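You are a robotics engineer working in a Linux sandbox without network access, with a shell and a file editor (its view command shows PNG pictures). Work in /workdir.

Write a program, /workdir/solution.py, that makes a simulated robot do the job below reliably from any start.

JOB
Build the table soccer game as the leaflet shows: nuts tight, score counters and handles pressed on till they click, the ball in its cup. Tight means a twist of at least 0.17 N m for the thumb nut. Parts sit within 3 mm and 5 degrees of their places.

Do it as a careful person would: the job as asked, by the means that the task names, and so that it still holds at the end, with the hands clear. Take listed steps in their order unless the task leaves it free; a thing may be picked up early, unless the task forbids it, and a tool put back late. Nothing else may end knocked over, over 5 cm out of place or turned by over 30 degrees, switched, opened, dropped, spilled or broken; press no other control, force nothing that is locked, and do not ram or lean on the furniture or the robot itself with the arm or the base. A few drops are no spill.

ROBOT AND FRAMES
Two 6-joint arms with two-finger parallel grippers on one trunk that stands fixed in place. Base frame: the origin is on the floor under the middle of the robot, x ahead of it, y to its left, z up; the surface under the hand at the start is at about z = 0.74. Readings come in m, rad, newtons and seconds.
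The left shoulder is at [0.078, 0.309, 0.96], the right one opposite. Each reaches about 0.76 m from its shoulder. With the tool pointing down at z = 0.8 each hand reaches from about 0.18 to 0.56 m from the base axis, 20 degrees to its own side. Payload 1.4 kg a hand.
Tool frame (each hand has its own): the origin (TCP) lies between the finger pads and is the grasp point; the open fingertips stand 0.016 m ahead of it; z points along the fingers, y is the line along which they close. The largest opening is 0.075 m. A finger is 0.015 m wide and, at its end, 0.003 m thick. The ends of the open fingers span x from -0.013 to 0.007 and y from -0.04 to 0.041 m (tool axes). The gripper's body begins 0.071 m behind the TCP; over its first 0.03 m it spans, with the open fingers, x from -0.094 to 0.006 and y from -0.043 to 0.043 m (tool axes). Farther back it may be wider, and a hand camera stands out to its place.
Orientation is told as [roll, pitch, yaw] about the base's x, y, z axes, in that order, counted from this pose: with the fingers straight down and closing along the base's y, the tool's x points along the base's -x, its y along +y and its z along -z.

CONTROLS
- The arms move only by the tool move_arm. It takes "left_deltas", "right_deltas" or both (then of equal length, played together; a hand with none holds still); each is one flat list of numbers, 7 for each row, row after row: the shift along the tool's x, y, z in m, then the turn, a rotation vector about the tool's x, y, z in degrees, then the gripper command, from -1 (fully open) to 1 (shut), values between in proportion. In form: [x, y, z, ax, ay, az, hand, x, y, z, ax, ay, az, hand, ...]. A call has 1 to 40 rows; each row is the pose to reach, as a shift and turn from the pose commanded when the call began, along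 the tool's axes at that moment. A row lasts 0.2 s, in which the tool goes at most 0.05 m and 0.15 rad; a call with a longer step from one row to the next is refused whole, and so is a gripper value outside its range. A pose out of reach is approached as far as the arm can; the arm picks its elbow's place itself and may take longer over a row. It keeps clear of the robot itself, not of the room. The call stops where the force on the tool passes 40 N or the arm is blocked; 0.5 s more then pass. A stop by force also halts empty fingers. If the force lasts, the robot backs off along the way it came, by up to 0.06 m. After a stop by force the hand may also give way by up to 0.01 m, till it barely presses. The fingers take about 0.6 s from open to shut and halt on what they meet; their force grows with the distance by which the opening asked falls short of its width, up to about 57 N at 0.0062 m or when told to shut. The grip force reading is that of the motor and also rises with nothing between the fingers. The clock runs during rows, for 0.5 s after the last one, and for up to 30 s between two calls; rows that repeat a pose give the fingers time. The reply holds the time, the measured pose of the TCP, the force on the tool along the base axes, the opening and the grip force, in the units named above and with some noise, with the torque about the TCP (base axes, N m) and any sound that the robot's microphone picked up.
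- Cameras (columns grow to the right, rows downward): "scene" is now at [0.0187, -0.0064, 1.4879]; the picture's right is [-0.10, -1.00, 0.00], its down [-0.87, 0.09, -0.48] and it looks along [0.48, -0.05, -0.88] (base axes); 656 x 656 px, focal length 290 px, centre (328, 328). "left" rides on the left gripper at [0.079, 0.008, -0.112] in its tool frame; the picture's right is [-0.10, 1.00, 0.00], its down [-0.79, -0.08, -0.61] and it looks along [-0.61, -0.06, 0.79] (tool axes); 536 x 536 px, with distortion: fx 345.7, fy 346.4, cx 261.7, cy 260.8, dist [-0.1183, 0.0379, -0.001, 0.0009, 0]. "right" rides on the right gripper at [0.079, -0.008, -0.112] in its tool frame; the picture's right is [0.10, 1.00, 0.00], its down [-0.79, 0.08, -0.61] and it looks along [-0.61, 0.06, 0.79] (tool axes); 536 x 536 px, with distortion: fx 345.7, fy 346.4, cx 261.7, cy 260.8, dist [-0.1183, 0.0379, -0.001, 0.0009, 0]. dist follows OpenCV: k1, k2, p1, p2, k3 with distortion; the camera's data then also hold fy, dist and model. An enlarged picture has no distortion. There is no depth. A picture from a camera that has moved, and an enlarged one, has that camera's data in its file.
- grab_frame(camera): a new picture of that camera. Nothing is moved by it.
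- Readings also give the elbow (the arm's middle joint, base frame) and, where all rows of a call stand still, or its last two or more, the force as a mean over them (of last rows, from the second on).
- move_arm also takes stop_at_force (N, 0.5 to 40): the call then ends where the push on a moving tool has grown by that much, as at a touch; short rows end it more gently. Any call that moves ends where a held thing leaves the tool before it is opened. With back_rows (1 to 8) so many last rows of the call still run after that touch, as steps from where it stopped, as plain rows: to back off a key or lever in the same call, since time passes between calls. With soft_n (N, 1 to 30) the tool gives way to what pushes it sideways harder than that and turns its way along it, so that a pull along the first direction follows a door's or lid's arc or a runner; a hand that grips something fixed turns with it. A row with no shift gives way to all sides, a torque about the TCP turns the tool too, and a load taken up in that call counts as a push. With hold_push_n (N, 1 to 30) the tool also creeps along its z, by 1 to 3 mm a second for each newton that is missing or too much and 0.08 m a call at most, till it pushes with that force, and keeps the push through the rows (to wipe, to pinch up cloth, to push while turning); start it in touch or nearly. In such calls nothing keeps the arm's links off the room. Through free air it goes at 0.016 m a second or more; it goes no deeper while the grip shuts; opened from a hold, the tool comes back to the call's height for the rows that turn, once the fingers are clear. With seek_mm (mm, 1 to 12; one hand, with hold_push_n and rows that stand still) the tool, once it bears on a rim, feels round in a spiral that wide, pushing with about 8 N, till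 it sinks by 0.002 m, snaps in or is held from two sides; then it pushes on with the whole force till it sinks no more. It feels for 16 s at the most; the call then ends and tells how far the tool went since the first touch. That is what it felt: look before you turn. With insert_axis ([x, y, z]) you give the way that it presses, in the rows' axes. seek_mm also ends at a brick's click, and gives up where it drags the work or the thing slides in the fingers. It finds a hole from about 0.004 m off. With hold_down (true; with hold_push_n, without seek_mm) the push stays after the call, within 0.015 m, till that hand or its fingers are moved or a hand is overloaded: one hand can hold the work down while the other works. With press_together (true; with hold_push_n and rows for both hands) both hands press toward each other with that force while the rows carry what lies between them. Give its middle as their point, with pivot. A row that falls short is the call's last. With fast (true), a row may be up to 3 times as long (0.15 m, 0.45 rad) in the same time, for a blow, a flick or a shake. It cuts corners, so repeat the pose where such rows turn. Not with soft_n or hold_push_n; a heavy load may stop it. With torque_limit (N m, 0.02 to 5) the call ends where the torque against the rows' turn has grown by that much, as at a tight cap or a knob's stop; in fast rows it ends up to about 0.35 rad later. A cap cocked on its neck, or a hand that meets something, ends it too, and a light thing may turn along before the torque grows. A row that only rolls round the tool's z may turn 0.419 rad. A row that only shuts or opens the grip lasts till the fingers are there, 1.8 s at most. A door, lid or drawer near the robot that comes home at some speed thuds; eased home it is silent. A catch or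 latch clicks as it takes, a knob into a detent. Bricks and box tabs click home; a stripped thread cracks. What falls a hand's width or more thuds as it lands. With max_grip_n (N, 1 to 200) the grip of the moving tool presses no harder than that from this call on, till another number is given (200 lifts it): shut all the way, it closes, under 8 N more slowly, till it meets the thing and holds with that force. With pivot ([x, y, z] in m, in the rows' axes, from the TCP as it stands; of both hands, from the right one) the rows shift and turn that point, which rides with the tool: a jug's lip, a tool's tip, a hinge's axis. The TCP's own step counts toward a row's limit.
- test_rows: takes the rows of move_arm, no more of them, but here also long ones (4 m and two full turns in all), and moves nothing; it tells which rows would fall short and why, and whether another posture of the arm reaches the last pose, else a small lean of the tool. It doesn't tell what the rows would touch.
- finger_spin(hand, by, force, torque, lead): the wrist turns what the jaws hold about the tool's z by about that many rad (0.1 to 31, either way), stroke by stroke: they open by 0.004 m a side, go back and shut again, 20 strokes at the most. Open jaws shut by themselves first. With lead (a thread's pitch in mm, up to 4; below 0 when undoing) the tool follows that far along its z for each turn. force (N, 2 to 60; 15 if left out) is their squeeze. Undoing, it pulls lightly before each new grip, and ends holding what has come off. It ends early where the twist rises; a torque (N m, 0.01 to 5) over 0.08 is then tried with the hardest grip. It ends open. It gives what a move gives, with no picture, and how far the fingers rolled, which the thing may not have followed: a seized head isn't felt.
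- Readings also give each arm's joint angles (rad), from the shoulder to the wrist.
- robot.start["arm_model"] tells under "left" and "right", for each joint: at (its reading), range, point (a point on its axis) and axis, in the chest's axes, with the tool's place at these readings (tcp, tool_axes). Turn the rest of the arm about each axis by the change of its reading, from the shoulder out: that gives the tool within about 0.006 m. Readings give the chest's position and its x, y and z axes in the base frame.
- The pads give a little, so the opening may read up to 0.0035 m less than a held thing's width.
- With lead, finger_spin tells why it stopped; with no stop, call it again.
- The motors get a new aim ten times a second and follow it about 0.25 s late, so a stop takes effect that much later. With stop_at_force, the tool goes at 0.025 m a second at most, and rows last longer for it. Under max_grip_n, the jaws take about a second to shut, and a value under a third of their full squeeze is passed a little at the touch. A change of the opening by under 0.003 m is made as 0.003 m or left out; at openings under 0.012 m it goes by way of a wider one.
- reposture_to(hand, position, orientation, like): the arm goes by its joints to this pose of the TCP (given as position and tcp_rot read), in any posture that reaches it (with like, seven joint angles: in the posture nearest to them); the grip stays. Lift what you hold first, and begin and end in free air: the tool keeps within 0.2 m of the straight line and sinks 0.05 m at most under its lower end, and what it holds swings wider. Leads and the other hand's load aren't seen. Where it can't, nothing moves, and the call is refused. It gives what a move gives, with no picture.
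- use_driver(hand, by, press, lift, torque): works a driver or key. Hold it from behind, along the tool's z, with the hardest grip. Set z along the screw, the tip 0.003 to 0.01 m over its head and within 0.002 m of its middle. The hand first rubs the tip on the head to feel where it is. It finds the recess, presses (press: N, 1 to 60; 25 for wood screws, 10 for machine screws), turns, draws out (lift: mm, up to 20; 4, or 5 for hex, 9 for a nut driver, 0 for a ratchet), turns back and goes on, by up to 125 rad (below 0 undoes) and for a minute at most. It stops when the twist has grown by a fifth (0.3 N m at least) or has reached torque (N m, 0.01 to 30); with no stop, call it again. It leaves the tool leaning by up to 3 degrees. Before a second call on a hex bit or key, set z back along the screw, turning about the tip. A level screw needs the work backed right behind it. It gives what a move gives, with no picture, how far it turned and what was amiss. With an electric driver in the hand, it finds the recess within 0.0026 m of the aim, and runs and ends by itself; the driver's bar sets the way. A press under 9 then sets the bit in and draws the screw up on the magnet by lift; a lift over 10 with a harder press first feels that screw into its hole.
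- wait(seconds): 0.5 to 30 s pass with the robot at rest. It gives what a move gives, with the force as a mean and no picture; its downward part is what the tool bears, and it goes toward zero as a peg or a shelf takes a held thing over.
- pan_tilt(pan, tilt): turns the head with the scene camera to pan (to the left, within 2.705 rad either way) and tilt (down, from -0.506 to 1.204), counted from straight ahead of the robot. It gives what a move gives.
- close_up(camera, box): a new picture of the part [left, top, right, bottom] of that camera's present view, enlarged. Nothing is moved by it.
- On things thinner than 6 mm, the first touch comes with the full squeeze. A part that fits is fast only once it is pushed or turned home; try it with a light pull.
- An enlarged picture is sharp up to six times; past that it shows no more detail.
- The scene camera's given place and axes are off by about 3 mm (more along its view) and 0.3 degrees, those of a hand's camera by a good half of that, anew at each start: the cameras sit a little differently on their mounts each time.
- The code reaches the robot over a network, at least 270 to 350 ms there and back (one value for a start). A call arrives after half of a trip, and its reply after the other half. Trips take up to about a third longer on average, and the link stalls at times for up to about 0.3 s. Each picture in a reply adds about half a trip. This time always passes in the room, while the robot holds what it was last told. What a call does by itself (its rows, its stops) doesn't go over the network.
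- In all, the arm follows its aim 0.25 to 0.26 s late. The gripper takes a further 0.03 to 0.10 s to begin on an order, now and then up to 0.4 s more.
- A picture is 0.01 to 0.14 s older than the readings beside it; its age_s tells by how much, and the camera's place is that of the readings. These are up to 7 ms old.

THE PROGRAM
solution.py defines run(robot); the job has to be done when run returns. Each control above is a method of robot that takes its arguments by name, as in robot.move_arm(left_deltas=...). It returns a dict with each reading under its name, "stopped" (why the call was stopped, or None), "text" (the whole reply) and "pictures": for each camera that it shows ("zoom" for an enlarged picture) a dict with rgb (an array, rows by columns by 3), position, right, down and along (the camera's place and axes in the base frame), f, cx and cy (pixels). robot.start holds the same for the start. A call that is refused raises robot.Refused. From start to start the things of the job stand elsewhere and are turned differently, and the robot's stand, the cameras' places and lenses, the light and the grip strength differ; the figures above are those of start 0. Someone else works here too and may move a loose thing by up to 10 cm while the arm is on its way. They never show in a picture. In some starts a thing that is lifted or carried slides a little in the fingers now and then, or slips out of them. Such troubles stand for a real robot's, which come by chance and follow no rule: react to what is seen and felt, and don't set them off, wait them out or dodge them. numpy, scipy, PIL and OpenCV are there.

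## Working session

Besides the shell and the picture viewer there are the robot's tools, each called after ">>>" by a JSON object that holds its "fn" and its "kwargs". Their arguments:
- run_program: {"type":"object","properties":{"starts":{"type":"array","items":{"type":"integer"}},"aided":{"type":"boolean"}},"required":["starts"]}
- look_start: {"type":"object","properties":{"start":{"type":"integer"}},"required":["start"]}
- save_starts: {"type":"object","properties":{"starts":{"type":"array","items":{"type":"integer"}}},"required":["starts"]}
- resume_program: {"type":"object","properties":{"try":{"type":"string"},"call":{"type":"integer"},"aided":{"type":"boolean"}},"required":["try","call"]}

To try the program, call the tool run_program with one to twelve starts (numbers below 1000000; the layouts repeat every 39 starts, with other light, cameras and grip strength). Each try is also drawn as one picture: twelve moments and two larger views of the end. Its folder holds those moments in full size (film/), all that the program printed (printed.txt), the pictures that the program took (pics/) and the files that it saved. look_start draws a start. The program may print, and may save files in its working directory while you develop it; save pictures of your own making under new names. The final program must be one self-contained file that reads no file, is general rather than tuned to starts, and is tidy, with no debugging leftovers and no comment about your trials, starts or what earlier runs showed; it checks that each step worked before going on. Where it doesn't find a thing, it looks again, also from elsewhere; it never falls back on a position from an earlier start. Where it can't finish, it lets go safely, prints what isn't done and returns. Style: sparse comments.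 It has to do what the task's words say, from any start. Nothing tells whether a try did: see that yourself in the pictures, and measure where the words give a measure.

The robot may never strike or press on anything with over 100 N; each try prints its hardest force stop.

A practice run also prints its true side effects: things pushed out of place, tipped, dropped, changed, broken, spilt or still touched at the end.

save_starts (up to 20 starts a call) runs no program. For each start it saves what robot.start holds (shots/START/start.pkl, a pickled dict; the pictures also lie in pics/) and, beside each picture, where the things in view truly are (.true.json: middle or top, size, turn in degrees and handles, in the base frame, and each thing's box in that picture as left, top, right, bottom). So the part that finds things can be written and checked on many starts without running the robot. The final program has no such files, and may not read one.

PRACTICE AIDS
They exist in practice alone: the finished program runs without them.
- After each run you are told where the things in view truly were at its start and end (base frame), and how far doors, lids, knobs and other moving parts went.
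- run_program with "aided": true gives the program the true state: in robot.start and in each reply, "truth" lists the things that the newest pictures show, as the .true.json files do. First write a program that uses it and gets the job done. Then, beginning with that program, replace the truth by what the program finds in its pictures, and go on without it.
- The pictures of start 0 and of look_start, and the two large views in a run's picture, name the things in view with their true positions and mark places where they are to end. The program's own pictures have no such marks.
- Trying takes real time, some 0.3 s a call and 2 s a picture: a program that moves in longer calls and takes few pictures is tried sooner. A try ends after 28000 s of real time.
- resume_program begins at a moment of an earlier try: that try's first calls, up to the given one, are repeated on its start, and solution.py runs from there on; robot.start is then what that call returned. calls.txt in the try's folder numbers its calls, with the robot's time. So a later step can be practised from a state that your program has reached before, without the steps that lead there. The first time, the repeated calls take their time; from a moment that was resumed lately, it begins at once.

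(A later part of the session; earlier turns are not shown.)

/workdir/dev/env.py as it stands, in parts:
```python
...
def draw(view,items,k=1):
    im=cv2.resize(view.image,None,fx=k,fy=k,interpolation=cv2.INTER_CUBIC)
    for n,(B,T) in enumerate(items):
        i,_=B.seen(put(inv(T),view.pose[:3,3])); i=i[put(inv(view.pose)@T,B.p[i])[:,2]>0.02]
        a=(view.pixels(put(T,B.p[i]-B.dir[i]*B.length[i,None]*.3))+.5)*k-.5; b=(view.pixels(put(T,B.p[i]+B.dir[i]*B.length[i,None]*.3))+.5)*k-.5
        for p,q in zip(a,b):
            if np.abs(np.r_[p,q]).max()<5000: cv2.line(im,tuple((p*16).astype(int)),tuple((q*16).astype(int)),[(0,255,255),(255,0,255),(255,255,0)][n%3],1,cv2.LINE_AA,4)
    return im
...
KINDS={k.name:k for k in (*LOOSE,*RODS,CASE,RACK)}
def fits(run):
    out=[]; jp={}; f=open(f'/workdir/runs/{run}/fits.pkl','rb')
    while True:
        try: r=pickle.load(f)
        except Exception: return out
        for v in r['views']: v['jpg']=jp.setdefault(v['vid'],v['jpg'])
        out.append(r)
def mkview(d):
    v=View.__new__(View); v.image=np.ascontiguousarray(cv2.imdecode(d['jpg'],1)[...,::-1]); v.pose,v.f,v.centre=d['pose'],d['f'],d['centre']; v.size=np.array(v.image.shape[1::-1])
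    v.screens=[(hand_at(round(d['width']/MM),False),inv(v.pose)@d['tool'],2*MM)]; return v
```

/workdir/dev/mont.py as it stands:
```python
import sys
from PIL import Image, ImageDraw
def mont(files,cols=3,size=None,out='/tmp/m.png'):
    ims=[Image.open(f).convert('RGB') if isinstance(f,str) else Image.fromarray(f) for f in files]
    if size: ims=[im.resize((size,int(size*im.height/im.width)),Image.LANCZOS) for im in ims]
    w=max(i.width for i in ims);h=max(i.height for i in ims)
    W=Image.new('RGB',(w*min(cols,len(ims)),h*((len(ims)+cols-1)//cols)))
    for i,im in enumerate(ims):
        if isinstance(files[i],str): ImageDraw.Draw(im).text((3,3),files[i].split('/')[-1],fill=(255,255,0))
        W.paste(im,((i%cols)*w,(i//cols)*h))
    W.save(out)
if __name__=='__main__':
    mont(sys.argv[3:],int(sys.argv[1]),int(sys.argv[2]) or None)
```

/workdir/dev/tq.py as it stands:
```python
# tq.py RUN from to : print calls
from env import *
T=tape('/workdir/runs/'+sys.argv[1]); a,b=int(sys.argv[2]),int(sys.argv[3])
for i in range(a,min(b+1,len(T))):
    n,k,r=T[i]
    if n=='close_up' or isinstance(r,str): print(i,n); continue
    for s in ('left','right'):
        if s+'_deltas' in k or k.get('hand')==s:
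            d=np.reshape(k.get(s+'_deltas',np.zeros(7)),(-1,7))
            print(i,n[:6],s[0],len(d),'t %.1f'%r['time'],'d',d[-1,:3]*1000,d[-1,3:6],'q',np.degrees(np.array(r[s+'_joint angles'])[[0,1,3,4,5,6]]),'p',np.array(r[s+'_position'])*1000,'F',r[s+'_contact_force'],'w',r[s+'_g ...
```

```bash
cd /workdir && grep -v "  fit \|found \|^  File\|^    \|CHECKP\|hover\|at grasp" runs/040_start8/log.txt | cut -c1-130 | awk '/DONE blue defense/{f=1} f' | head -90
```

```text
[355 751s] DONE blue defense rod
[355 751s] route side rail 1 hops 2.0 right 6 checks [ 375.71 -104.47] tilts 0.0 0.0
[355 751s] route side rail 1 hops 2.2 left 6 checks [ 375.71 -104.47] tilts 0.0 0.0
[363 774s]   width 17.2 18.000000000000004 [ 0.25 -0.7   0.09  0.22 -0.    0.27]
[369 783s]   peck 0 sunk -3.1 track [ 0.23 -0.32  0.25] off [-0.2   0.74 27.13  0.07  0.18 -0.3 ]
[372 789s]   peck 7 sunk 7.2 track [ 0.08 -0.02 -7.5 ] off [-0.46 -0.24 16.85 -0.07  0.13 -0.13]
[373 792s]   slide -0.6 [-0.39 -0.   -0.57 -0.11  0.16 -0.15]
[378 796s] seated side rail [ 0.   -0.23 -0.83 -0.02  0.1  -0.13] 0.77
[378 796s] DONE side rail
[378 796s] route side rail 2 hops 6.6 left 18 checks [295. 285.] tilts 0.0 0.0
[387 820s]   width 16.9 18.000000000000004 [ 0.55  0.04  0.37 -0.02  0.02  0.09]
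[388 825s] STOPPED move_arm stopped in row 24 (left hand): the held thing left the tool; the commanded pose is now the measured on
[390 827s] TROUBLE the side rail was dropped
[402 846s] tow side rail left [290.22 298.57 774.29] 15.0 [30.  0.  0.]
[408 862s]   towed [-8.05 -3.47  4.39  0.66 -1.91 -0.38]
[413 870s] route side rail 1 hops 4.1 right 6 checks [ 413.07 -275.58] tilts 25.0 25.0
[419 890s] tow side rail left [290.24 298.57 774.29] 15.0 [30.  0.  0.]
[424 904s]   towed [-8.15 -3.72  4.53  0.62 -2.   -0.56]
[429 912s] route side rail 1 hops 4.1 right 6 checks [ 413.07 -275.58] tilts 25.0 25.0
[435 932s] tow side rail left [290.23 301.04 774.3 ] 15.0 [30.  0.  0.]
[440 946s]   towed [-8.96 -3.46  5.14  0.48 -2.19 -0.55]
[445 954s] tow side rail left [290.03 289.98 774.31] 15.0 [30.  0.  0.]
[450 968s]   towed [-8.9   3.56  4.27 -0.58 -2.01  0.33]
[455 976s] route side rail 1 hops 4.1 right 6 checks [ 413.07 -275.58] tilts 25.0 25.0
[461 996s] route side rail 1 hops 4.1 right 6 checks [ 413.07 -275.58] tilts 25.0 25.0
[467 1016s] tow side rail left [290.2  298.56 774.29] 15.0 [30.  0.  0.]
[472 1030s]   towed [-8.04 -3.41  5.02  0.41 -2.   -0.51]
[477 1038s] route side rail 1 hops 4.1 right 6 checks [ 413.07 -275.58] tilts 25.0 25.0
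[483 1059s] tow side rail left [290.34 303.51 774.3 ] 15.0 [30.  0.  0.]
[488 1072s]   towed [-9.28 -3.54  4.64  0.53 -1.94 -0.42]
[493 1079s] tow side rail left [292.37 288.09 774.31] 15.0 [30.  0.  0.]
[498 1093s]   towed [-9.43  3.29  4.36 -0.93 -1.91  0.65]
[503 1101s] route side rail 1 hops 4.1 right 6 checks [ 413.07 -275.58] tilts 25.0 25.0
[509 1121s] tow side rail left [290.25 301.04 774.3 ] 15.0 [30.  0.  0.]
[514 1135s]   towed [-9.4  -3.18  4.59  0.52 -2.18 -0.6 ]
[519 1143s] route side rail 1 hops 4.1 right 6 checks [ 413.07 -275.58] tilts 25.0 25.0
[525 1164s] tow side rail left [290.19 301.04 774.3 ] 15.0 [30.  0.  0.]
[530 1178s]   towed [-7.75 -3.55  4.22  0.79 -1.99 -0.41]
[535 1185s] TROUBLE it does not stay in its place
[544 1200s] route side rail 1 hops 4.1 right 6 checks [ 413.23 -275.8 ] tilts 25.0 25.0
[549 1218s] tow side rail left [290.39 301.04 774.3 ] 15.0 [30.  0.  0.]
[554 1232s]   towed [-8.51 -2.92  4.45  0.71 -1.65 -0.76]
[559 1240s] tow side rail left [290.08 282.24 774.32] 15.0 [20.07 22.29  0.  ]
[564 1254s]   towed [-4.67  8.61  3.93 -2.3  -0.97  0.26]
[569 1261s] route side rail 1 hops 4.1 right 6 checks [ 413.23 -275.8 ] tilts 25.0 25.0
[575 1281s] tow side rail left [290.16 301.04 774.3 ] 15.0 [30.  0.  0.]
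[580 1295s]   towed [-9.14 -3.1   4.74  0.45 -1.88 -0.68]
[585 1303s] route side rail 1 hops 4.1 right 6 checks [ 413.23 -275.8 ] tilts 25.0 25.0
[591 1324s] route side rail 1 hops 4.1 right 6 checks [ 413.23 -275.8 ] tilts 25.0 25.0
[597 1345s] route side rail 1 hops 4.1 right 6 checks [ 413.23 -275.8 ] tilts 25.0 25.0
[603 1365s] tow side rail left [290.26 301.04 774.3 ] 15.0 [30.  0.  0.]
[608 1380s]   towed [-8.82 -4.25  3.92  0.67 -1.86 -0.45]
[613 1388s] route side rail 1 hops 4.1 right 6 checks [ 413.23 -275.8 ] tilts 25.0 25.0
[619 1409s] tow side rail left [290.5  298.57 774.29] 15.0 [30.  0.  0.]
[624 1423s]   towed [-7.43 -3.89  4.87  0.75 -1.92 -0.27]
[629 1431s] route side rail 1 hops 4.1 right 6 checks [ 413.23 -275.8 ] tilts 25.0 25.0
[635 1452s] tow side rail left [290.15 301.03 774.3 ] 15.0 [30.  0.  0.]
[640 1466s]   towed [-8.38 -3.79  4.4   0.55 -1.8  -0.5 ]
[645 1474s] route side rail 1 hops 4.1 right 6 checks [ 413.23 -275.8 ] tilts 25.0 25.0
[651 1494s] route side rail 1 hops 4.1 right 6 checks [ 413.23 -275.8 ] tilts 25.0 25.0
[657 1515s] route side rail 1 hops 4.1 right 6 checks [ 413.23 -275.8 ] tilts 25.0 25.0
[663 1535s] TROUBLE it does not stay in its place
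[672 1550s] route side rail 1 hops 4.1 right 6 checks [ 413.09 -275.76] tilts 25.0 25.0
[677 1567s] tow side rail left [290.2  298.56 774.29] 15.0 [30.  0.  0.]
[682 1581s]   towed [-8.16 -3.87  4.22  0.67 -1.79 -0.37]
[687 1589s] route side rail 1 hops 4.1 right 6 checks [ 413.09 -275.76] tilts 25.0 25.0
[693 1610s] tow side rail left [290.31 298.57 774.29] 15.0 [30.  0.  0.]
[698 1624s]   towed [-8.04 -4.26  4.44  0.72 -1.79 -0.43]
[703 1632s] route side rail 1 hops 4.1 right 6 checks [ 413.09 -275.76] tilts 25.0 25.0
[709 1653s] route side rail 1 hops 4.1 right 6 checks [ 413.09 -275.76] tilts 25.0 25.0
[715 1673s] tow side rail left [290.23 301.04 774.3 ] 15.0 [30.  0.  0.]
[720 1687s]   towed [-8.41 -2.81  3.82  0.62 -1.87 -0.39]
[725 1695s] route side rail 1 hops 4.1 right 6 checks [ 413.09 -275.76] tilts 25.0 25.0
[731 1716s] route side rail 1 hops 4.1 right 6 checks [ 413.09 -275.76] tilts 25.0 25.0
[737 1736s] route side rail 1 hops 4.1 right 6 checks [ 413.09 -275.76] tilts 25.0 25.0
[743 1757s] route side rail 1 hops 4.1 right 6 checks [ 413.09 -275.76] tilts 25.0 25.0
[749 1778s] route side rail 1 hops 4.1 right 6 checks [ 413.09 -275.76] tilts 25.0 25.0
[755 1798s] tow side rail left [290.37 301.04 774.3 ] 15.0 [30.  0.  0.]
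[760 1813s]   towed [-7.26 -3.54  4.78  0.51 -1.78 -0.67]
[765 1820s] tow side rail left [290.35 283.4  774.32] 15.0 [20.07 22.29  0.  ]
[770 1835s]   towed [-4.71  8.52  3.97 -2.35 -1.15  0.33]
[775 1842s] route side rail 1 hops 4.1 right 6 checks [ 413.09 -275.76] tilts 25.0 25.0
[781 1861s] tow side rail left [290.48 301.05 774.3 ] 15.0 [30.  0.  0.]
[786 1875s]   towed [-8.2  -4.16  4.36  0.54 -2.08 -0.53]
[791 1883s] TROUBLE it does not stay in its place
[800 1898s] route side rail 1 hops 4.1 right 6 checks [ 413.03 -275.64] tilts 25.0 25.0
[805 1915s] route side rail 1 hops 4.1 right 6 checks [ 413.03 -275.64] tilts 25.0 25.0
[811 1936s] tow side rail left [290.16 301.04 774.3 ] 15.0 [30.  0.  0.]
[816 1950s]   towed [-9.25 -2.99  4.18  0.61 -1.95 -0.68]
[821 1958s] route side rail 1 hops 4.1 right 6 checks [ 413.03 -275.64] tilts 25.0 25.0
```

```bash
cd /workdir && grep -v "  fit \|found \|^  File\|^    \|CHECKP\|hover\|at grasp" runs/040_start1/log.txt | cut -c1-140 | awk '/DONE blue defense/{f=1} f' | head -150
```

```text
[393 853s] DONE blue defense rod
[393 853s] route side rail 1 hops 2.3 left 6 checks [380.21 -85.69] tilts 7.0 7.0
[393 853s] route side rail 1 hops 2.0 right 6 checks [380.21 -85.69] tilts 0.0 0.0
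[401 876s]   width 17.2 18.000000000000004 [ 1.22  1.83  1.56 -0.43  0.44 -0.25]
[407 886s]   peck 0 sunk -6.1 track [-0.36  0.28 -0.18] off [-0.05 -0.31 30.06 -0.08  1.84  0.14]
[410 891s]   peck 7 sunk 10.7 track [-0.25  0.18 -7.1 ] off [-0.06  0.74 13.33 -0.19 -1.34 -0.1 ]
[411 895s]   slide -0.6 [-0.86 -1.52 -0.57 -0.23  0.04 -0.05]
[416 899s] seated side rail [-0.    0.6  -0.2  -0.35 -0.14  0.27] 0.85
[416 899s] DONE side rail
[416 899s] route side rail 2 hops 7.0 left 16 checks [340. 240.] tilts 0.0 0.0
[425 922s]   width 16.9 18.000000000000004 [ 1.16  0.34 -1.29  0.12  0.14 -0.18]
[428 931s]   laid [-1.3  -3.27 -1.85 -0.53  0.12 -0.22]
[431 936s] route side rail 1 hops 4.0 right 12 checks [ 418.14 -258.43] tilts 15.0 15.0
[440 961s]   width 16.9 18.000000000000004 [ 2.59  0.33  0.05 -0.32  0.94  0.18]
[446 972s]   peck 0 sunk -3.7 track [ 1.31  0.44 -0.4 ] off [-1.56  3.46 27.64  0.22  0.35 -0.72]
[449 977s]   peck 0 sunk -2.9 track [-0.62 -0.27 -0.27] off [ 0.36  0.3  26.86 -0.1   0.06 -0.05]
[452 982s]   peck 7 sunk 7.6 track [-0.64  0.09 -7.95] off [ 0.41 -0.28 16.41  0.04 -0.07 -0.05]
[453 986s]   slide 1.3 [-0.54  0.71  1.3   0.22  0.67 -0.18]
[454 988s]   slide 1.0 [-0.98 -0.09  0.95  0.08  0.4  -0.04]
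[459 992s] seated side rail [-0.81 -0.58 -0.19  0.84 -0.02  0.15] 0.6
[459 992s] DONE side rail
[459 992s] route thumb nut 1 hops 2.1 left 50 checks [ 251.88 -112.08] tilts 0.0 0.0
[459 992s] route thumb nut 1 hops 2.0 left 50 checks [ 251.88 -112.08] tilts 0.0 0.0
[459 992s] route thumb nut 1 hops 2.0 left 50 checks [ 251.88 -112.08] tilts 0.0 0.0
[459 992s] route thumb nut 1 hops 4.2 left 52 checks [ 251.88 -112.08] tilts 35.0 35.0
[468 1020s]   width 23.5 24.6 [ 1.51 -0.29  0.46  0.19  0.2  -0.07]
[474 1032s]   peck 0 sunk -4.6 track [0.35 0.54 1.34] off [ 1.33  1.95 10.59  0.17  0.04 -0.27]
[477 1037s]   peck 0 sunk -1.0 track [-0.19  0.57 -2.45] off [ 0.46  0.21  7.01 -0.11 -0.21  0.11]
[480 1043s]   peck 7 sunk 0.5 track [ 0.73 -0.05 -0.85] off [-0.64  0.15  5.49  0.2  -0.06 -0.05]
[483 1048s]   peck 7 sunk 4.0 track [ 0.35  0.85 -3.78] off [ 0.27  0.61  2.02 -0.98  0.6   0.19]
[486 1052s]   slide 2.2 [ 0.28  0.65  2.25 -0.57  0.47 -0.19]
[489 1055s]   slide 2.2 [ 0.27  0.66  2.24 -0.15  0.49 -0.46]
[492 1060s]   slide 2.1 [ 0.19  0.64  2.09  0.12  0.17 -0.49]
[495 1064s]   slide 1.9 [ 0.15  0.55  1.86  0.29  0.18 -0.65]
[500 1070s] seated thumb nut [ 0.14 -0.24  0.41 -0.58  1.02 -4.84] 0.78
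[500 1070s] stroke left 228 14.0
[509 1087s]   stroke 0 miss [-0.07  1.01 -1.63] width 24.0 lag 0.30 twist -0.09 squeeze 25 height 6.0 score 0.63
[517 1104s]   stroke 1 miss [ 0.44 -0.21  1.47] width 23.8 lag 0.45 twist -0.02 squeeze 25 height 5.3 score 0.66
[525 1121s]   stroke 2 miss [0.67 0.29 0.35] width 23.3 lag 0.56 twist 0.02 squeeze 25 height 4.6 score 0.67
[534 1138s]   stroke 3 miss [0.13 0.05 2.22] width 23.5 lag 0.61 twist 0.02 squeeze 25 height 4.0 score 0.66
[543 1155s]   stroke 4 miss [ 0.66 -1.26  1.09] width 23.5 lag 0.08 twist -0.08 squeeze 25 height 3.5 score 0.62
[551 1172s]   stroke 5 miss [ 0.31 -0.32  2.08] width 24.0 lag 0.25 twist -0.04 squeeze 25 height 2.9 score 0.63
[560 1188s]   stroke 6 miss [0.2  0.14 1.05] width 24.0 lag 0.01 twist -0.08 squeeze 25 height 2.4 score 0.61
[568 1205s]   stroke 7 miss [0.5  0.81 0.95] width 24.0 lag 0.38 twist 0.00 squeeze 25 height 1.9 score 0.65
[576 1222s]   stroke 8 miss [1.25 0.6  1.83] width 23.8 lag 0.68 twist 0.05 squeeze 25 height 1.2 score 0.67
[585 1239s]   stroke 9 miss [0.22 1.22 2.09] width 23.3 lag 1.66 twist 0.22 squeeze 25 height 0.7 score 0.70
[594 1256s]   stroke 10 miss [-0.26  0.69  1.59] width 23.1 lag 1.88 twist 0.25 squeeze 33 height 0.7 score 0.68
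[594 1256s] DONE thumb nut
[594 1256s] route thumb nut 2 hops 4.3 left 54 checks [325. 165.] tilts 0.0 0.0
[594 1256s] route thumb nut 1 hops 4.2 right 50 checks [ 294.09 -283.88] tilts 35.0 35.0
[594 1256s] route thumb nut 2 hops 6.4 left 58 checks [325. 165.] tilts 35.0 35.0
[607 1296s]   width 24.0 24.6 [-0.31  0.08 -0.07 -0.18  0.78  0.11]
[613 1308s] TROUBLE the case is not where it was
[621 1325s]   laid [-0.54  0.73 -1.31  0.37 -0.34  0.24]
[626 1335s] route thumb nut 2 hops 4.3 left 54 checks [325. 165.] tilts 0.0 0.0
[626 1335s] route thumb nut 1 hops 2.0 right 52 checks [ 291.27 -283.27] tilts 0.0 0.0
[626 1335s] route thumb nut 2 hops 6.4 left 60 checks [325. 165.] tilts 35.0 35.0
[634 1357s]   width 23.3 24.6 [ 0.3   0.05 -0.24  0.51  0.08 -0.02]
[640 1370s]   peck 0 sunk -1.2 track [-1.95  0.23 -1.62] off [-0.24  1.87  7.17 -0.09  0.07 -0.19]
[643 1375s]   peck 7 sunk 5.5 track [-0.73  0.35 -5.28] off [ 0.44  0.09  0.51 -0.31 -0.78  0.21]
[644 1378s]   slide 0.4 [-0.59  0.1   0.43  0.05 -0.19 -0.26]
[649 1383s] seated thumb nut [ 0.34  0.26  0.49  1.26 -2.71  7.33] 0.72
[649 1383s] stroke right 246 0.0
[658 1402s]   stroke 0 miss [-0.76  2.28  1.72] width 23.5 lag 0.60 twist -0.04 squeeze 25 height 6.0 score 0.72
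[667 1419s]   stroke 1 miss [-0.94 -0.67  0.37] width 24.0 lag 0.77 twist 0.01 squeeze 25 height 5.1 score 0.73
[675 1436s]   stroke 2 miss [-0.91 -1.89 -0.76] width 23.8 lag 0.88 twist 0.02 squeeze 25 height 4.4 score 0.73
[683 1453s]   stroke 3 miss [-1.97 -0.69 -0.  ] width 23.1 lag 0.75 twist -0.01 squeeze 25 height 3.7 score 0.73
[691 1471s]   stroke 4 miss [-1.58 -0.54  0.5 ] width 24.0 lag 0.80 twist 0.01 squeeze 25 height 3.0 score 0.73
[700 1488s]   stroke 5 miss [-0.52 -1.08  0.36] width 23.8 lag 0.18 twist -0.11 squeeze 25 height 2.4 score 0.73
[709 1506s]   stroke 6 miss [-1.18 -0.46  0.77] width 23.3 lag 0.58 twist -0.03 squeeze 25 height 1.8 score 0.74
[718 1524s]   stroke 7 miss [-0.61  0.48  0.08] width 24.0 lag 0.62 twist -0.02 squeeze 25 height 1.1 score 0.83
[727 1542s]   stroke 8 miss [-2.15 -0.7  -0.78] width 23.5 lag 1.21 twist 0.08 squeeze 25 height 0.5 score 0.87
[735 1559s]   stroke 9 miss [-1.48  0.81 -0.73] width 23.8 lag 1.80 twist 0.18 squeeze 25 height 0.4 score 0.82
[743 1576s]   stroke 10 miss [-1.22 -2.02 -0.07] width 23.1 lag 2.49 twist 0.30 squeeze 33 height 0.3 score 0.82
[743 1576s] DONE thumb nut
[743 1576s] route case 1 hops 2.9 right 96 checks [ 400. -170.] tilts 15.0 15.0
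[752 1605s]   width 15.4 15.0 [-0.56 -0.5  -0.25 -0.25  0.22  0.27]
[762 1621s] case off [ 1.13  0.81  0.    0.    0.   -0.54] 3.195336174821414 2.945255320586992
[762 1621s] route thumb nut 1 hops 3.4 left 50 checks [512.63 -55.53] tilts 25.0 25.0
[762 1621s] route thumb nut 1 hops 4.2 left 52 checks [512.63 -55.53] tilts 35.0 35.0
[771 1645s]   width 23.099999999999998 24.6 [-0.97  0.69  0.53  0.21  0.67 -0.23]
[777 1654s]   peck 0 sunk -1.2 track [-1.52  2.07 -0.19] off [-4.44  0.35  7.16  0.08  0.48 -0.69]
[780 1660s]   peck 0 sunk -12.4 track [ 2.88 -3.79 11.93] off [ 2.58 -2.21 18.43 -0.76 -1.39 -0.17]
[783 1665s]   peck 0 sunk -5.5 track [-0.45  0.61 -0.31] off [ 0.43  1.5  11.54 -0.07 -0.91 -0.01]
[786 1670s]   peck 7 sunk 3.4 track [-0.49  0.11 -3.88] off [ 1.45  0.25  2.61 -0.4  -0.74 -0.01]
[789 1676s]   peck 7 sunk 6.3 track [-0.32  0.09 -5.86] off [ 0.85  0.36 -0.26 -0.4  -0.73 -0.29]
[790 1680s]   slide -2.2 [ 1.92 -3.53 -2.18 -0.21 -0.36 -0.31]
[795 1684s] seated thumb nut [-0.6  -2.07  0.26 -0.43  1.67 -2.83] 0.73
[795 1684s] stroke right 120 14.0
[805 1706s]   stroke 0 miss [ 0.56 -1.12 -1.61] width 23.8 lag 0.58 twist -0.04 squeeze 25 height 6.7 score 0.84
[813 1720s]   stroke 1 miss [-1.54 -2.84 -1.13] width 24.0 lag 0.45 twist -0.04 squeeze 25 height 6.0 score 0.84
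[821 1733s]   stroke 2 miss [-1.97 -3.29 -2.64] width 24.0 lag 0.87 twist 0.05 squeeze 25 height 5.6 score 0.85
[829 1746s]   stroke 3 miss [-1.15 -1.76 -1.56] width 23.8 lag 0.75 twist 0.01 squeeze 25 height 5.3 score 0.84
[837 1759s]   stroke 4 miss [-1.61 -2.77 -2.89] width 23.1 lag 0.79 twist 0.01 squeeze 25 height 5.0 score 0.85
[845 1772s]   stroke 5 miss [ 1.85 -0.75  4.61] width 23.5 lag 0.39 twist -0.06 squeeze 25 height 4.5 score 0.84
[853 1786s]   stroke 6 miss [-2.39 -2.41 -3.5 ] width 23.8 lag 0.89 twist 0.03 squeeze 25 height 4.3 score 0.84
[861 1799s]   stroke 7 miss [-1.45 -3.52 -3.62] width 24.0 lag 0.31 twist -0.08 squeeze 25 height 3.9 score 0.83
[869 1812s]   stroke 8 miss [-1.61 -2.99 -0.5 ] width 24.0 lag 0.76 twist 0.00 squeeze 25 height 3.7 score 0.84
[877 1825s]   stroke 9 miss [-2.01 -3.36 -1.77] width 23.8 lag 0.44 twist -0.05 squeeze 25 height 3.3 score 0.83
[885 1839s]   stroke 10 miss [-0.67 -1.56 -1.85] width 23.1 lag 0.59 twist -0.03 squeeze 25 height 3.1 score 0.82
[893 1852s]   stroke 11 miss [-1.77 -2.42 -2.04] width 23.3 lag 0.68 twist 0.00 squeeze 25 height 2.7 score 0.83
[901 1865s]   stroke 12 miss [-1.86 -2.98 -2.09] width 23.8 lag 1.00 twist 0.06 squeeze 25 height 2.3 score 0.81
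[909 1878s]   stroke 13 miss [-0.11 -2.3  -1.77] width 24.0 lag 0.57 twist -0.02 squeeze 25 height 1.9 score 0.82
[917 1892s]   stroke 14 miss [-2.24 -2.4  -2.62] width 24.0 lag 0.75 twist 0.01 squeeze 25 height 1.5 score 0.88
[926 1906s]   stroke 15 miss [-1.13 -1.24 -1.97] width 23.8 lag 0.77 twist 0.01 squeeze 25 height 1.4 score 0.88
[934 1919s]   stroke 16 miss [ 1.1  -0.55  1.35] width 23.1 lag 0.51 twist -0.03 squeeze 33 height 1.2 score 0.88
[942 1932s]   stroke 17 miss [-2.1  -2.49 -2.91] width 23.1 lag 0.83 twist 0.02 squeeze 41 height 0.8 score 0.91
[950 1944s]   stroke 18 miss [-2.27 -3.84 -3.65] width 23.3 lag 1.31 twist 0.11 squeeze 49 height 0.5 score 0.95
[954 1954s] STOPPED move_arm stopped in row 11 (right hand): the held thing left the tool; the commanded pose is now the measured one
[956 1957s] TROUBLE a stroke was cut short
[966 1970s] stroke right 150 14.0
[971 1986s] STOPPED move_arm stopped in row 9 (right hand): the held thing left the tool; the commanded pose is now the measured one
[973 1988s] TROUBLE a stroke was cut short
[976 1992s] ['left hand out of reach, approached as far as the arm can: row 4 (row 4: joint 4 at its end (1 is at the shoulder); short by 0.
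[980 1997s] ['left hand out of reach, approached as far as the arm can: row 2 (row 2: joint 4 at its end (1 is at the shoulder); short by 0.
[982 2000s] ['left hand out of reach, approached as far as the arm can: row 3 (row 3: joint 4 at its end (1 is at the shoulder); short by 0.
[989 2011s] stroke right 150 14.0
[994 2025s] STOPPED move_arm stopped in row 10 (right hand): the held thing left the tool; the commanded pose is now the measured one
[996 2028s] TROUBLE a stroke was cut short
[1006 2042s] stroke right 156 14.0
[1011 2057s] STOPPED move_arm stopped in row 10 (right hand): the held thing left the tool; the commanded pose is now the measured one
[1013 2060s] TROUBLE a stroke was cut short
[1016 2063s] ['left hand out of reach, approached as far as the arm can: row 3 (row 3: joint 4 at its end (1 is at the shoulder); short by 0
[1020 2069s] ['left hand out of reach, approached as far as the arm can: row 2 (row 2: joint 4 at its end (1 is at the shoulder); short by 0
[1026 2078s] stroke right 156 14.0
[1035 2098s]   stroke 0 miss [-0.16 -0.48 -1.56] width 24.0 lag 1.63 twist 0.14 squeeze 25 height 0.6 score 0.82
[1043 2112s]   stroke 1 miss [1.16 0.06 1.03] width 23.8 lag 2.52 twist 0.30 squeeze 33 height 0.8 score 0.77
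[1043 2112s] DONE thumb nut
[1043 2112s] route thumb nut 2 hops 6.4 left 60 checks [325. 165.] tilts 35.0 35.0
[1052 2138s]   width 24.0 24.6 [ 1.06  1.01  0.54 -0.19  0.45 -0.05]
[1055 2148s]   laid [-1.1  -3.02  1.46 -0.89 -0.46  0.4 ]
[1058 2152s] route thumb nut 1 hops 2.3 right 50 checks [ 550.13 -228.2 ] tilts 7.0 7.0
[1067 2180s]   width 24.2 24.6 [ 0.73 -1.1  -1.94  0.35 -0.02 -0.07]
[1073 2190s]   peck 0 sunk -5.4 track [0.25 1.02 2.14] off [-0.79  1.31 11.41  0.05  0.5  -0.43]
[1076 2196s]   peck 7 sunk 4.1 track [ 0.19  0.06 -4.79] off [-0.07 -0.43  1.87  0.18  0.24 -0.22]
[1079 2198s]   slide 1.4 [ 0.11  1.21  1.45  0.59  0.33 -0.28]
[1082 2202s]   slide 1.8 [-0.16 -0.41  1.84  0.59  0.13  0.03]
[1083 2206s]   slide 1.1 [ 0.02  1.29  1.08  0.52 -0.09  0.04]
[1088 2211s] seated thumb nut [-0.11 -0.37  0.71 -3.2   0.88  5.  ] 0.74
[1088 2211s] stroke right 234 7.0
[1097 2228s]   stroke 0 miss [ 2.03  1.37 -0.26] width 24.0 lag 0.51 twist -0.05 squeeze 25 height 6.3 score 0.79
[1105 2245s]   stroke 1 miss [ 1.02  0.52 -0.5 ] width 23.3 lag 0.46 twist -0.03 squeeze 25 height 5.7 score 0.76
[1114 2262s]   stroke 2 miss [-0.45  1.83 -0.64] width 24.0 lag 0.85 twist 0.06 squeeze 25 height 5.0 score 0.77
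[1122 2279s]   stroke 3 miss [ 0.12 -0.15  0.52] width 24.0 lag 0.57 twist -0.01 squeeze 25 height 4.3 score 0.78
[1130 2296s]   stroke 4 miss [-0.48  1.85 -0.66] width 23.1 lag 0.55 twist -0.00 squeeze 25 height 3.8 score 0.80
[1138 2312s]   stroke 5 miss [-0.07  0.2  -0.28] width 23.8 lag 0.33 twist -0.04 squeeze 25 height 3.2 score 0.77
[1147 2330s]   stroke 6 miss [0.41 0.81 0.57] width 24.0 lag 0.76 twist 0.04 squeeze 25 height 2.6 score 0.77
[1155 2346s]   stroke 7 miss [ 0.19 -0.45  0.19] width 23.3 lag 0.58 twist 0.00 squeeze 25 height 1.9 score 0.79
[1163 2363s]   stroke 8 miss [ 0.74 -1.   -0.94] width 23.8 lag 0.86 twist 0.05 squeeze 25 height 1.4 score 0.83
[1171 2380s]   stroke 9 miss [ 0.16  1.41 -0.66] width 24.0 lag 1.78 twist 0.21 squeeze 25 height 1.0 score 0.84
```

```bash
cd /workdir && grep -v "  fit \|found \|^  File\|^    \|CHECKP\|hover\|at grasp" runs/040_start1/log.txt | cut -c1-150 | awk '/^\[1179/{f=1} f' | head -70; sed -n '/^\[38[78] /p;/^\[39[0-9] /p;/^\[40[0-2] /p;/^\[41[0-9] /p' runs/040_start8/log.txt | cut -c1-220
```

```text
[1179 2396s]   stroke 10 miss [-0.66  1.9   0.52] width 23.1 lag 2.78 twist 0.38 squeeze 33 height 0.9 score 0.82
[1179 2396s] DONE thumb nut
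[1179 2396s] route red score counter 2 hops 10.9 left 10 checks [370. 270.] tilts 38.0 32.0
[1195 2437s] route red score counter 2 hops 10.9 left 10 checks [370. 270.] tilts 38.0 32.0
[1203 2454s]   width 70.8 70.8 [ 0.97  1.28 -0.79  0.01  0.14 -0.13]
[1206 2464s]   laid [-0.    0.31  0.67  0.41 -0.31  0.15]
[1209 2468s] route red score counter 1 hops 2.8 left 6 checks [ 262.29 -196.6 ] tilts 15.0 15.0
[1219 2495s]   width 13.0 13.8 [ 0.26  1.13  0.52  0.2   0.69 -0.25]
[1225 2505s]   peck 0 sunk -3.3 track [-0.35  0.16  1.8 ] off [-2.38 -0.34 10.3  -0.99  0.18 -0.15]
[1228 2511s]   peck 0 sunk -8.8 track [ 0.45 -2.2   5.64] off [ 1.6   0.11 15.83  0.38 -0.17 -0.24]
[1231 2517s]   peck 7 sunk -2.4 track [-1.53 -0.07  2.4 ] off [-0.37 -1.51  9.45 -0.71 -0.35  0.19]
[1234 2522s]   peck 7 sunk -0.9 track [-0.18 -0.07  1.08] off [ 1.42  0.35  7.91 -0.72  0.28  0.05]
[1237 2528s]   peck 7 sunk 4.0 track [-0.92  0.54 -3.41] off [ 0.79  1.21  3.05  0.12  0.35 -0.1 ]
[1240 2531s]   slide 2.8 [ 0.73  1.11  2.79 -0.03 -0.04  0.08]
[1243 2534s]   slide 2.5 [ 0.64  0.94  2.48  0.21 -0.43  0.18]
[1246 2539s]   slide 2.4 [ 0.31  0.87  2.44  0.41 -0.47  0.26]
[1249 2544s]   slide 2.3 [ 0.44  0.88  2.34  0.3  -0.58 -0.8 ]
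[1252 2549s]   slide 2.4 [ 0.44  0.76  2.4   0.59 -0.5  -0.39]
[1253 2552s] TROUBLE it did not go in
[1258 2562s]   laid [-3.29 -0.23  0.54  0.08  0.8  -0.1 ]
[1267 2579s] route red score counter 1 hops 2.7 left 6 checks [ 259.18 -195.86] tilts 15.0 15.0
[1276 2605s]   width 13.0 13.8 [ 1.11  0.45 -0.46  0.46  0.22 -0.52]
[1282 2615s]   peck 0 sunk -4.4 track [-0.47  1.22  0.91] off [-1.17  3.76 11.45  1.44 -0.83 -0.34]
[1285 2620s]   peck 0 sunk -2.4 track [0.25 0.73 0.09] off [ 2.11  0.37  9.42 -0.27  0.33  0.2 ]
[1288 2625s]   peck 0 sunk -3.0 track [0.2  0.53 0.27] off [ 2.08  1.05 10.02  0.41  0.01  0.21]
[1291 2631s]   peck 7 sunk 4.1 track [-1.06  0.48 -3.95] off [ 0.72  1.01  2.92  0.59 -0.    0.12]
[1294 2634s]   slide 3.1 [0.47 1.04 3.07 0.27 0.11 0.13]
[1297 2637s]   slide 2.4 [ 0.42  0.9   2.41  0.36 -0.35  0.4 ]
[1300 2642s]   slide 2.7 [ 0.42  0.95  2.66  0.7  -0.23 -0.67]
[1303 2647s]   slide 2.5 [ 0.17  0.95  2.5   0.56 -0.5   0.09]
[1306 2652s]   slide 2.5 [ 0.38  0.88  2.47  0.76 -0.45 -0.28]
[1307 2655s] TROUBLE it did not go in
[1312 2666s]   laid [-0.55 -2.31  0.88 -0.3   0.06  0.05]
[1321 2681s] route red score counter 1 hops 2.7 left 6 checks [ 259.1  -195.74] tilts 15.0 15.0
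[1330 2705s]   width 13.2 13.8 [ 1.7   1.61  1.55 -0.61  0.71 -0.06]
[1336 2716s]   peck 0 sunk -3.4 track [-1.95  2.39  0.84] off [-3.09  2.79 10.35  0.3   0.   -0.23]
[1339 2721s]   peck 0 sunk -3.3 track [ 1.14 -0.57  0.08] off [ 2.67  0.6  10.27  0.73  0.01 -0.3 ]
[1342 2726s]   peck 0 sunk -3.4 track [0.18 0.04 0.42] off [ 1.63  0.08 10.41  0.33  0.06 -0.05]
[1345 2732s]   peck 7 sunk 3.8 track [-0.98  0.6  -3.87] off [ 0.68  1.37  3.23  0.77 -0.07  0.41]
[1348 2735s]   slide 3.0 [ 0.82  1.44  3.04  0.34 -0.08 -0.26]
[1351 2738s]   slide 3.0 [ 0.62  1.23  3.02  0.35 -0.11 -0.09]
[1354 2743s]   slide 2.9 [ 0.33  1.17  2.88  0.73 -0.2   0.22]
[1357 2748s]   slide 2.9 [ 0.36  1.12  2.88  0.73 -0.3  -0.19]
[1360 2753s]   slide 2.9 [ 0.4   1.28  2.94  1.14 -0.3  -0.14]
[1361 2756s] TROUBLE it did not go in
[1363 2758s] TROUBLE there is no room for the red score counter
[1365 2760s] TROUBLE there is no room for the red score counter
[1367 2762s] TROUBLE there is no room for the red score counter
[1367 2762s] Traceback (most recent call last):
<run_path>.Trouble: the red score counter could not be fitted

[387 820s]   width 16.9 18.000000000000004 [ 0.55  0.04  0.37 -0.02  0.02  0.09]
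[388 825s] STOPPED move_arm stopped in row 24 (left hand): the held thing left the tool; the commanded pose is now the measured one
[390 827s] TROUBLE the side rail was dropped
[396 835s] found side rail [294.22 300.06] 91 0.47
[402 846s]   fit case [-1.48  2.59  0.69  0.19  0.37  0.14] 0.97 = 0.95 0.87 662
[402 846s] tow side rail left [290.22 298.57 774.29] 15.0 [30.  0.  0.]
[413 870s] found side rail [293.78 286.53] 91 0.47
[413 870s] route side rail 1 hops 4.1 right 6 checks [ 413.07 -275.58] tilts 25.0 25.0
[416 881s]   fit side rail [-1.    2.18  0.6   1.58  0.4  -0.46] 0.5 = 0.6 0.29 114
[416 881s]   fit side rail [-0.38  2.32 -0.2   0.94  0.15 -0.49] 0.49 = 0.56 0.3 107
[419 890s] found side rail [294.23 300.06] 91 0.43
[419 890s] tow side rail left [290.24 298.57 774.29] 15.0 [30.  0.  0.]
```

```bash
cd /workdir/dev; grep "^\[61[0-3] " ../runs/040_start1/log.txt; OMP_NUM_THREADS=1 python3 - <<'E'
from env import *
ims=[]
for run,n,kind,vi in (('040_start0',309,'case',0),('040_start0',309,'case',1),('040_start1',613,'case',0),('040_start8',419,'rail',0),('040_start8',413,'rail',0),('040_start1',1200,'counter',0)):
    F=fits(run); rs=[r for r in F if kind in r['kind']]; r=min(rs,key=lambda r:abs(r['n']-n)); v=mkview(r['views'][vi])
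    im=draw(v,[(KINDS[r['kind']].body,r['pose'])],1.5); cv2.putText(im,f"{run[4:]} {r['n']} {r['score']:.2f}",(5,25),0,.9,(255,255,0),2); ims.append(im)
mont(ims,3,520)
E
```

```text
[610 1302s]   fit case [-2.26 -1.48 -0.29 -0.1   0.2  -0.08] 0.52 = 0.7 0.28 389
[610 1302s]   fit case [-2.47 -1.72 -0.11 -0.11  0.2  -0.07] 0.53 = 0.69 0.28 389
[610 1302s]   fit thumb nut [ 0.22  0.79 -0.31  0.09 -0.08  0.  ] 0.86 = 0.74 0.97 51
[613 1308s]   fit case [-2.62 -0.09 -0.12 -0.19  0.17  0.23] 0.39 = 0.69 0.15 350
[613 1308s]   fit case [-2.77 -0.24 -0.01 -0.19  0.17  0.24] 0.39 = 0.69 0.15 350
[613 1308s] TROUBLE the case is not where it was
```

View /tmp/m.png

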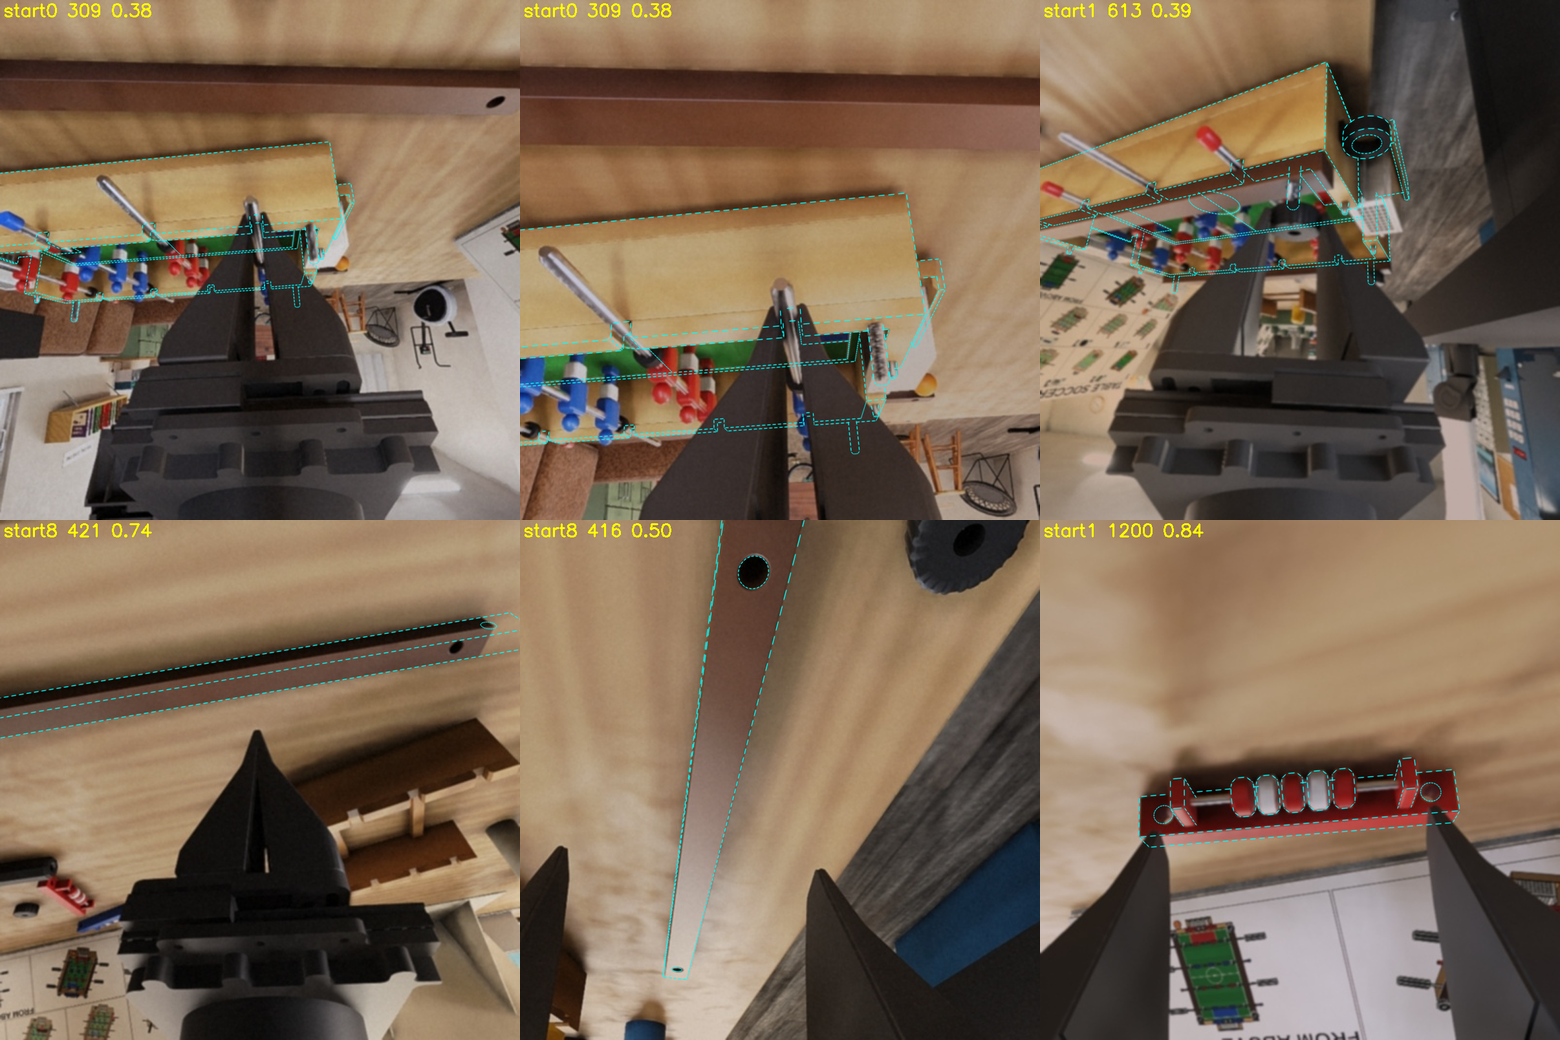

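```bash
cd /workdir/dev; export OMP_NUM_THREADS=1; python3 tq.py 040_start1 772 790 | grep -v close_up | cut -c1-200; python3 tq.py 040_start1 1220 1237 | grep -v close_up| cut -c1-200; python3 tq.py 040_start15 276 323 | grep -v close_up| cut -c1-200
```

```text
772 move_a l 17 t 1649.6 d [ -64.41 -227.68  -68.66] [ 5.42  1.35 17.96] q [35.41 66.12 32.72 61.02 90.7   3.32] p [511.5 -21.6 847.8] F [1.3, -0.4, 0.2] w 0.0231 
775 move_a l 14 t 1654.4 d [-9.75  7.6  -5.94] [ 0.13 -1.64 -0.86] q [35.12 67.21 32.09 61.19 90.53  3.09] p [512.1 -19.4 840.3] F [-2.1, 0.9, -0.7] w 0.0231 
778 move_a l 18 t 1660.0 d [-3.93  1.82 -0.18] [-0.41 -0.14 -0.48] q [35.12 68.93 26.3  63.48 90.81  3.61] p [519.8 -23.9 852.9] F [-4.4, 3.7, -0.8] w 0.0231 
781 move_a l 14 t 1664.9 d [2.05 1.69 4.03] [-0.25 -0.11  0.09] q [35.01 68.41 29.11 61.99 90.99  3.5 ] p [518.7 -20.5 844.8] F [-1.7, 1.1, -0.6] w 0.0231 
784 move_a l 18 t 1670.5 d [ 4.91 -0.73 11.84] [ 0.2   0.42 -0.12] q [35.01 67.78 32.37 59.42 90.7   3.61] p [517.6 -21.  835. ] F [-3.9, 1.3, 0.4] w 0.0231 
787 move_a l 18 t 1676.2 d [1.59 0.12 0.22] [-0.05  0.07  0.11] q [35.01 68.12 32.31 59.59 90.7   3.21] p [516.2 -20.1 832.3] F [1.1, -0.8, 1.1] w 0.0231 
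790 move_a l 9 t 1680.2 d [11.96 -5.81  8.2 ] [-0.1   3.26  0.74] q [35.29 71.22 26.53 62.8  90.93  3.38] p [516.5 -23.4 830.1] F [3.6, -2.5, 4.1] w 0.0231 
1220 move_a l 25 t 2500.5 d [ -41.53 -458.63  -59.58] [11.65  1.84 63.15] q [ 64.92  64.57  36.73  68.58  85.89 -11.97] p [ 273.9 -163.2  839.8] F [0.7, 0.1, 0.3] w 0.013 
1223 move_a l 14 t 2505.4 d [-6.06  7.4  -5.6 ] [-0.38 -1.78 -0.96] q [ 64.8   66.52  35.01  68.18  85.6  -11.69] p [ 275.6 -167.3  830.6] F [0.3, -3.2, -0.4] w 0.013 
1226 move_a l 16 t 2510.7 d [ 0.32  3.78 -0.06] [-0.26  0.96 -0.24] q [ 64.52  70.3   26.3   73.63  85.89 -11.92] p [ 279.9 -168.3  835.8] F [-0.2, -0.1, 0.3] w 0.013 
1229 move_a l 19 t 2516.7 d [ 1.59  0.1  13.99] [ 0.01 -0.85 -0.17] q [ 64.57  66.41  35.7   67.09  85.71 -11.29] p [ 278.1 -168.6  828.7] F [0.5, -4.1, 3.5] w 0.013 
1232 move_a l 18 t 2522.4 d [ 1.65  1.34 -0.34] [ 0.32  0.02 -0.04] q [ 64.29  66.41  36.21  66.98  85.2  -11.8 ] p [ 279.2 -166.6  827. ] F [0.2, -1.6, 0.3] w 0.013 
1235 move_a l 18 t 2528.1 d [-0.2   0.12  0.7 ] [-0.19  0.24  0.05] q [ 64.29  67.61  34.72  67.78  85.08 -11.8 ] p [ 278.5 -166.5  822.4] F [0.0, -3.1, 2.5] w 0.013 
276 move_a l 26 t 631.7 d [  34.66 -494.78  -76.17] [46.2  -3.04 69.33] q [ 47.5   65.72  41.88  45.32  69.5  -36.33] p [ 433.3 -157.8  822.8] F [-0.6, 2.3, 0.3] w 0.0103 
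279 move_a l 14 t 636.8 d [8.47 2.9  5.95] [-0.26  0.06 -0.62] q [ 47.61  65.37  44.69  42.28  69.1  -36.38] p [ 431.7 -159.2  814.4] F [-1.2, 0.2, 1.0] w 0.0103 
282 move_a l 15 t 642.5 d [-1.57  0.7  -0.61] [-0. -0.  0.] q [ 47.61  65.89  43.6   43.32  69.1  -36.33] p [ 432.1 -158.8  814.9] F [0.8, -0.2, 1.4] w 0.0103 
285 move_a l 15 t 648.4 d [-1.59  0.39 -0.19] [-0. -0.  0.] q [ 47.73  66.29  42.63  44.18  69.1  -36.33] p [ 430.9 -159.6  815.1] F [-0.1, 0.8, 0.1] w 0.0103 
288 move_a l 20 t 655.2 d [4.72 0.98 8.31] [-0.   -0.01  0.  ] q [ 47.73  67.21  42.11  42.91  69.39 -36.33] p [ 435.2 -162.5  810.8] F [0.0, -0.9, 0.1] w 0.0103 
291 move_a l 20 t 662.1 d [ 1.14 -1.76 -0.8 ] [-0. -0. -0.] q [ 47.5   66.29  43.6   42.28  69.39 -36.21] p [ 434.9 -160.2  811.5] F [0.2, 0.7, 0.8] w 0.0103 
294 move_a l 20 t 668.9 d [-0.21 -1.57  0.08] [-0. -0.  0.] q [ 47.9   65.37  44.92  41.42  69.21 -35.92] p [ 430.7 -162.7  814.2] F [1.6, -1.2, 4.0] w 0.0103 
297 move_a l 19 t 675.6 d [ 1.73  0.97 -1.08] [ 0.01  0.01 -0.  ] q [ 47.61  65.2   45.72  40.79  69.21 -36.1 ] p [ 433.2 -161.2  813. ] F [1.1, -0.2, 1.3] w 0.0103 
300 move_a l 20 t 682.2 d [-0.01  1.26  0.05] [0. 0. 0.] q [ 47.38  66.18  43.72  42.4   69.21 -36.38] p [ 435.1 -159.4  811.6] F [0.0, -1.4, 0.5] w 0.0103 
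303 move_a l 20 t 688.9 d [-1.32 -3.43  0.73] [-0.01 -0.01  0.  ] q [ 47.78  65.32  44.81  42.23  69.39 -35.98] p [ 430.9 -160.5  814.3] F [-0.7, 0.3, 3.2] w 0.0103 
306 move_a l 20 t 695.7 d [ 1.4   2.   -0.83] [ 0.01  0.01 -0.  ] q [ 47.61  65.32  44.98  41.83  69.33 -36.1 ] p [ 433.  -159.   813.7] F [2.0, -2.1, -0.2] w 0.0103 
309 move_a l 20 t 702.6 d [-2.43  0.33  1.57] [-0.01 -0.01  0.  ] q [ 47.61  66.58  43.89  41.31  69.67 -35.92] p [ 435.5 -161.4  807.6] F [0.5, -0.7, 0.6] w 0.0103 
312 move_a l 20 t 709.3 d [ 1.22 -3.6  -0.92] [-0. -0. -0.] q [ 48.13  64.92  45.61  42.    69.39 -35.98] p [ 427.4 -160.6  814.3] F [-1.3, 0.9, 2.4] w 0.0103 
315 move_a l 20 t 716.1 d [ 0.35  5.48 -0.03] [0.01 0.01 0.  ] q [ 47.5   66.69  42.8   42.8   69.33 -36.38] p [ 435.5 -160.   811.3] F [-0.7, 0.1, 1.4] w 0.0103 
318 move_a l 20 t 723.1 d [-1.64 -3.05  0.94] [-0.01 -0.01  0.  ] q [ 47.9   65.78  43.89  42.63  69.33 -35.7 ] p [ 430.3 -161.6  814.2] F [-2.3, 2.0, 3.1] w 0.0103 
321 move_a l 20 t 729.8 d [ 2.16  1.41 -1.34] [ 0.01  0.01 -0.  ] q [ 47.5   65.72  44.81  41.6   69.61 -36.21] p [ 435.  -158.5  811.3] F [0.3, 0.2, 0.7] w 0.0103 
```

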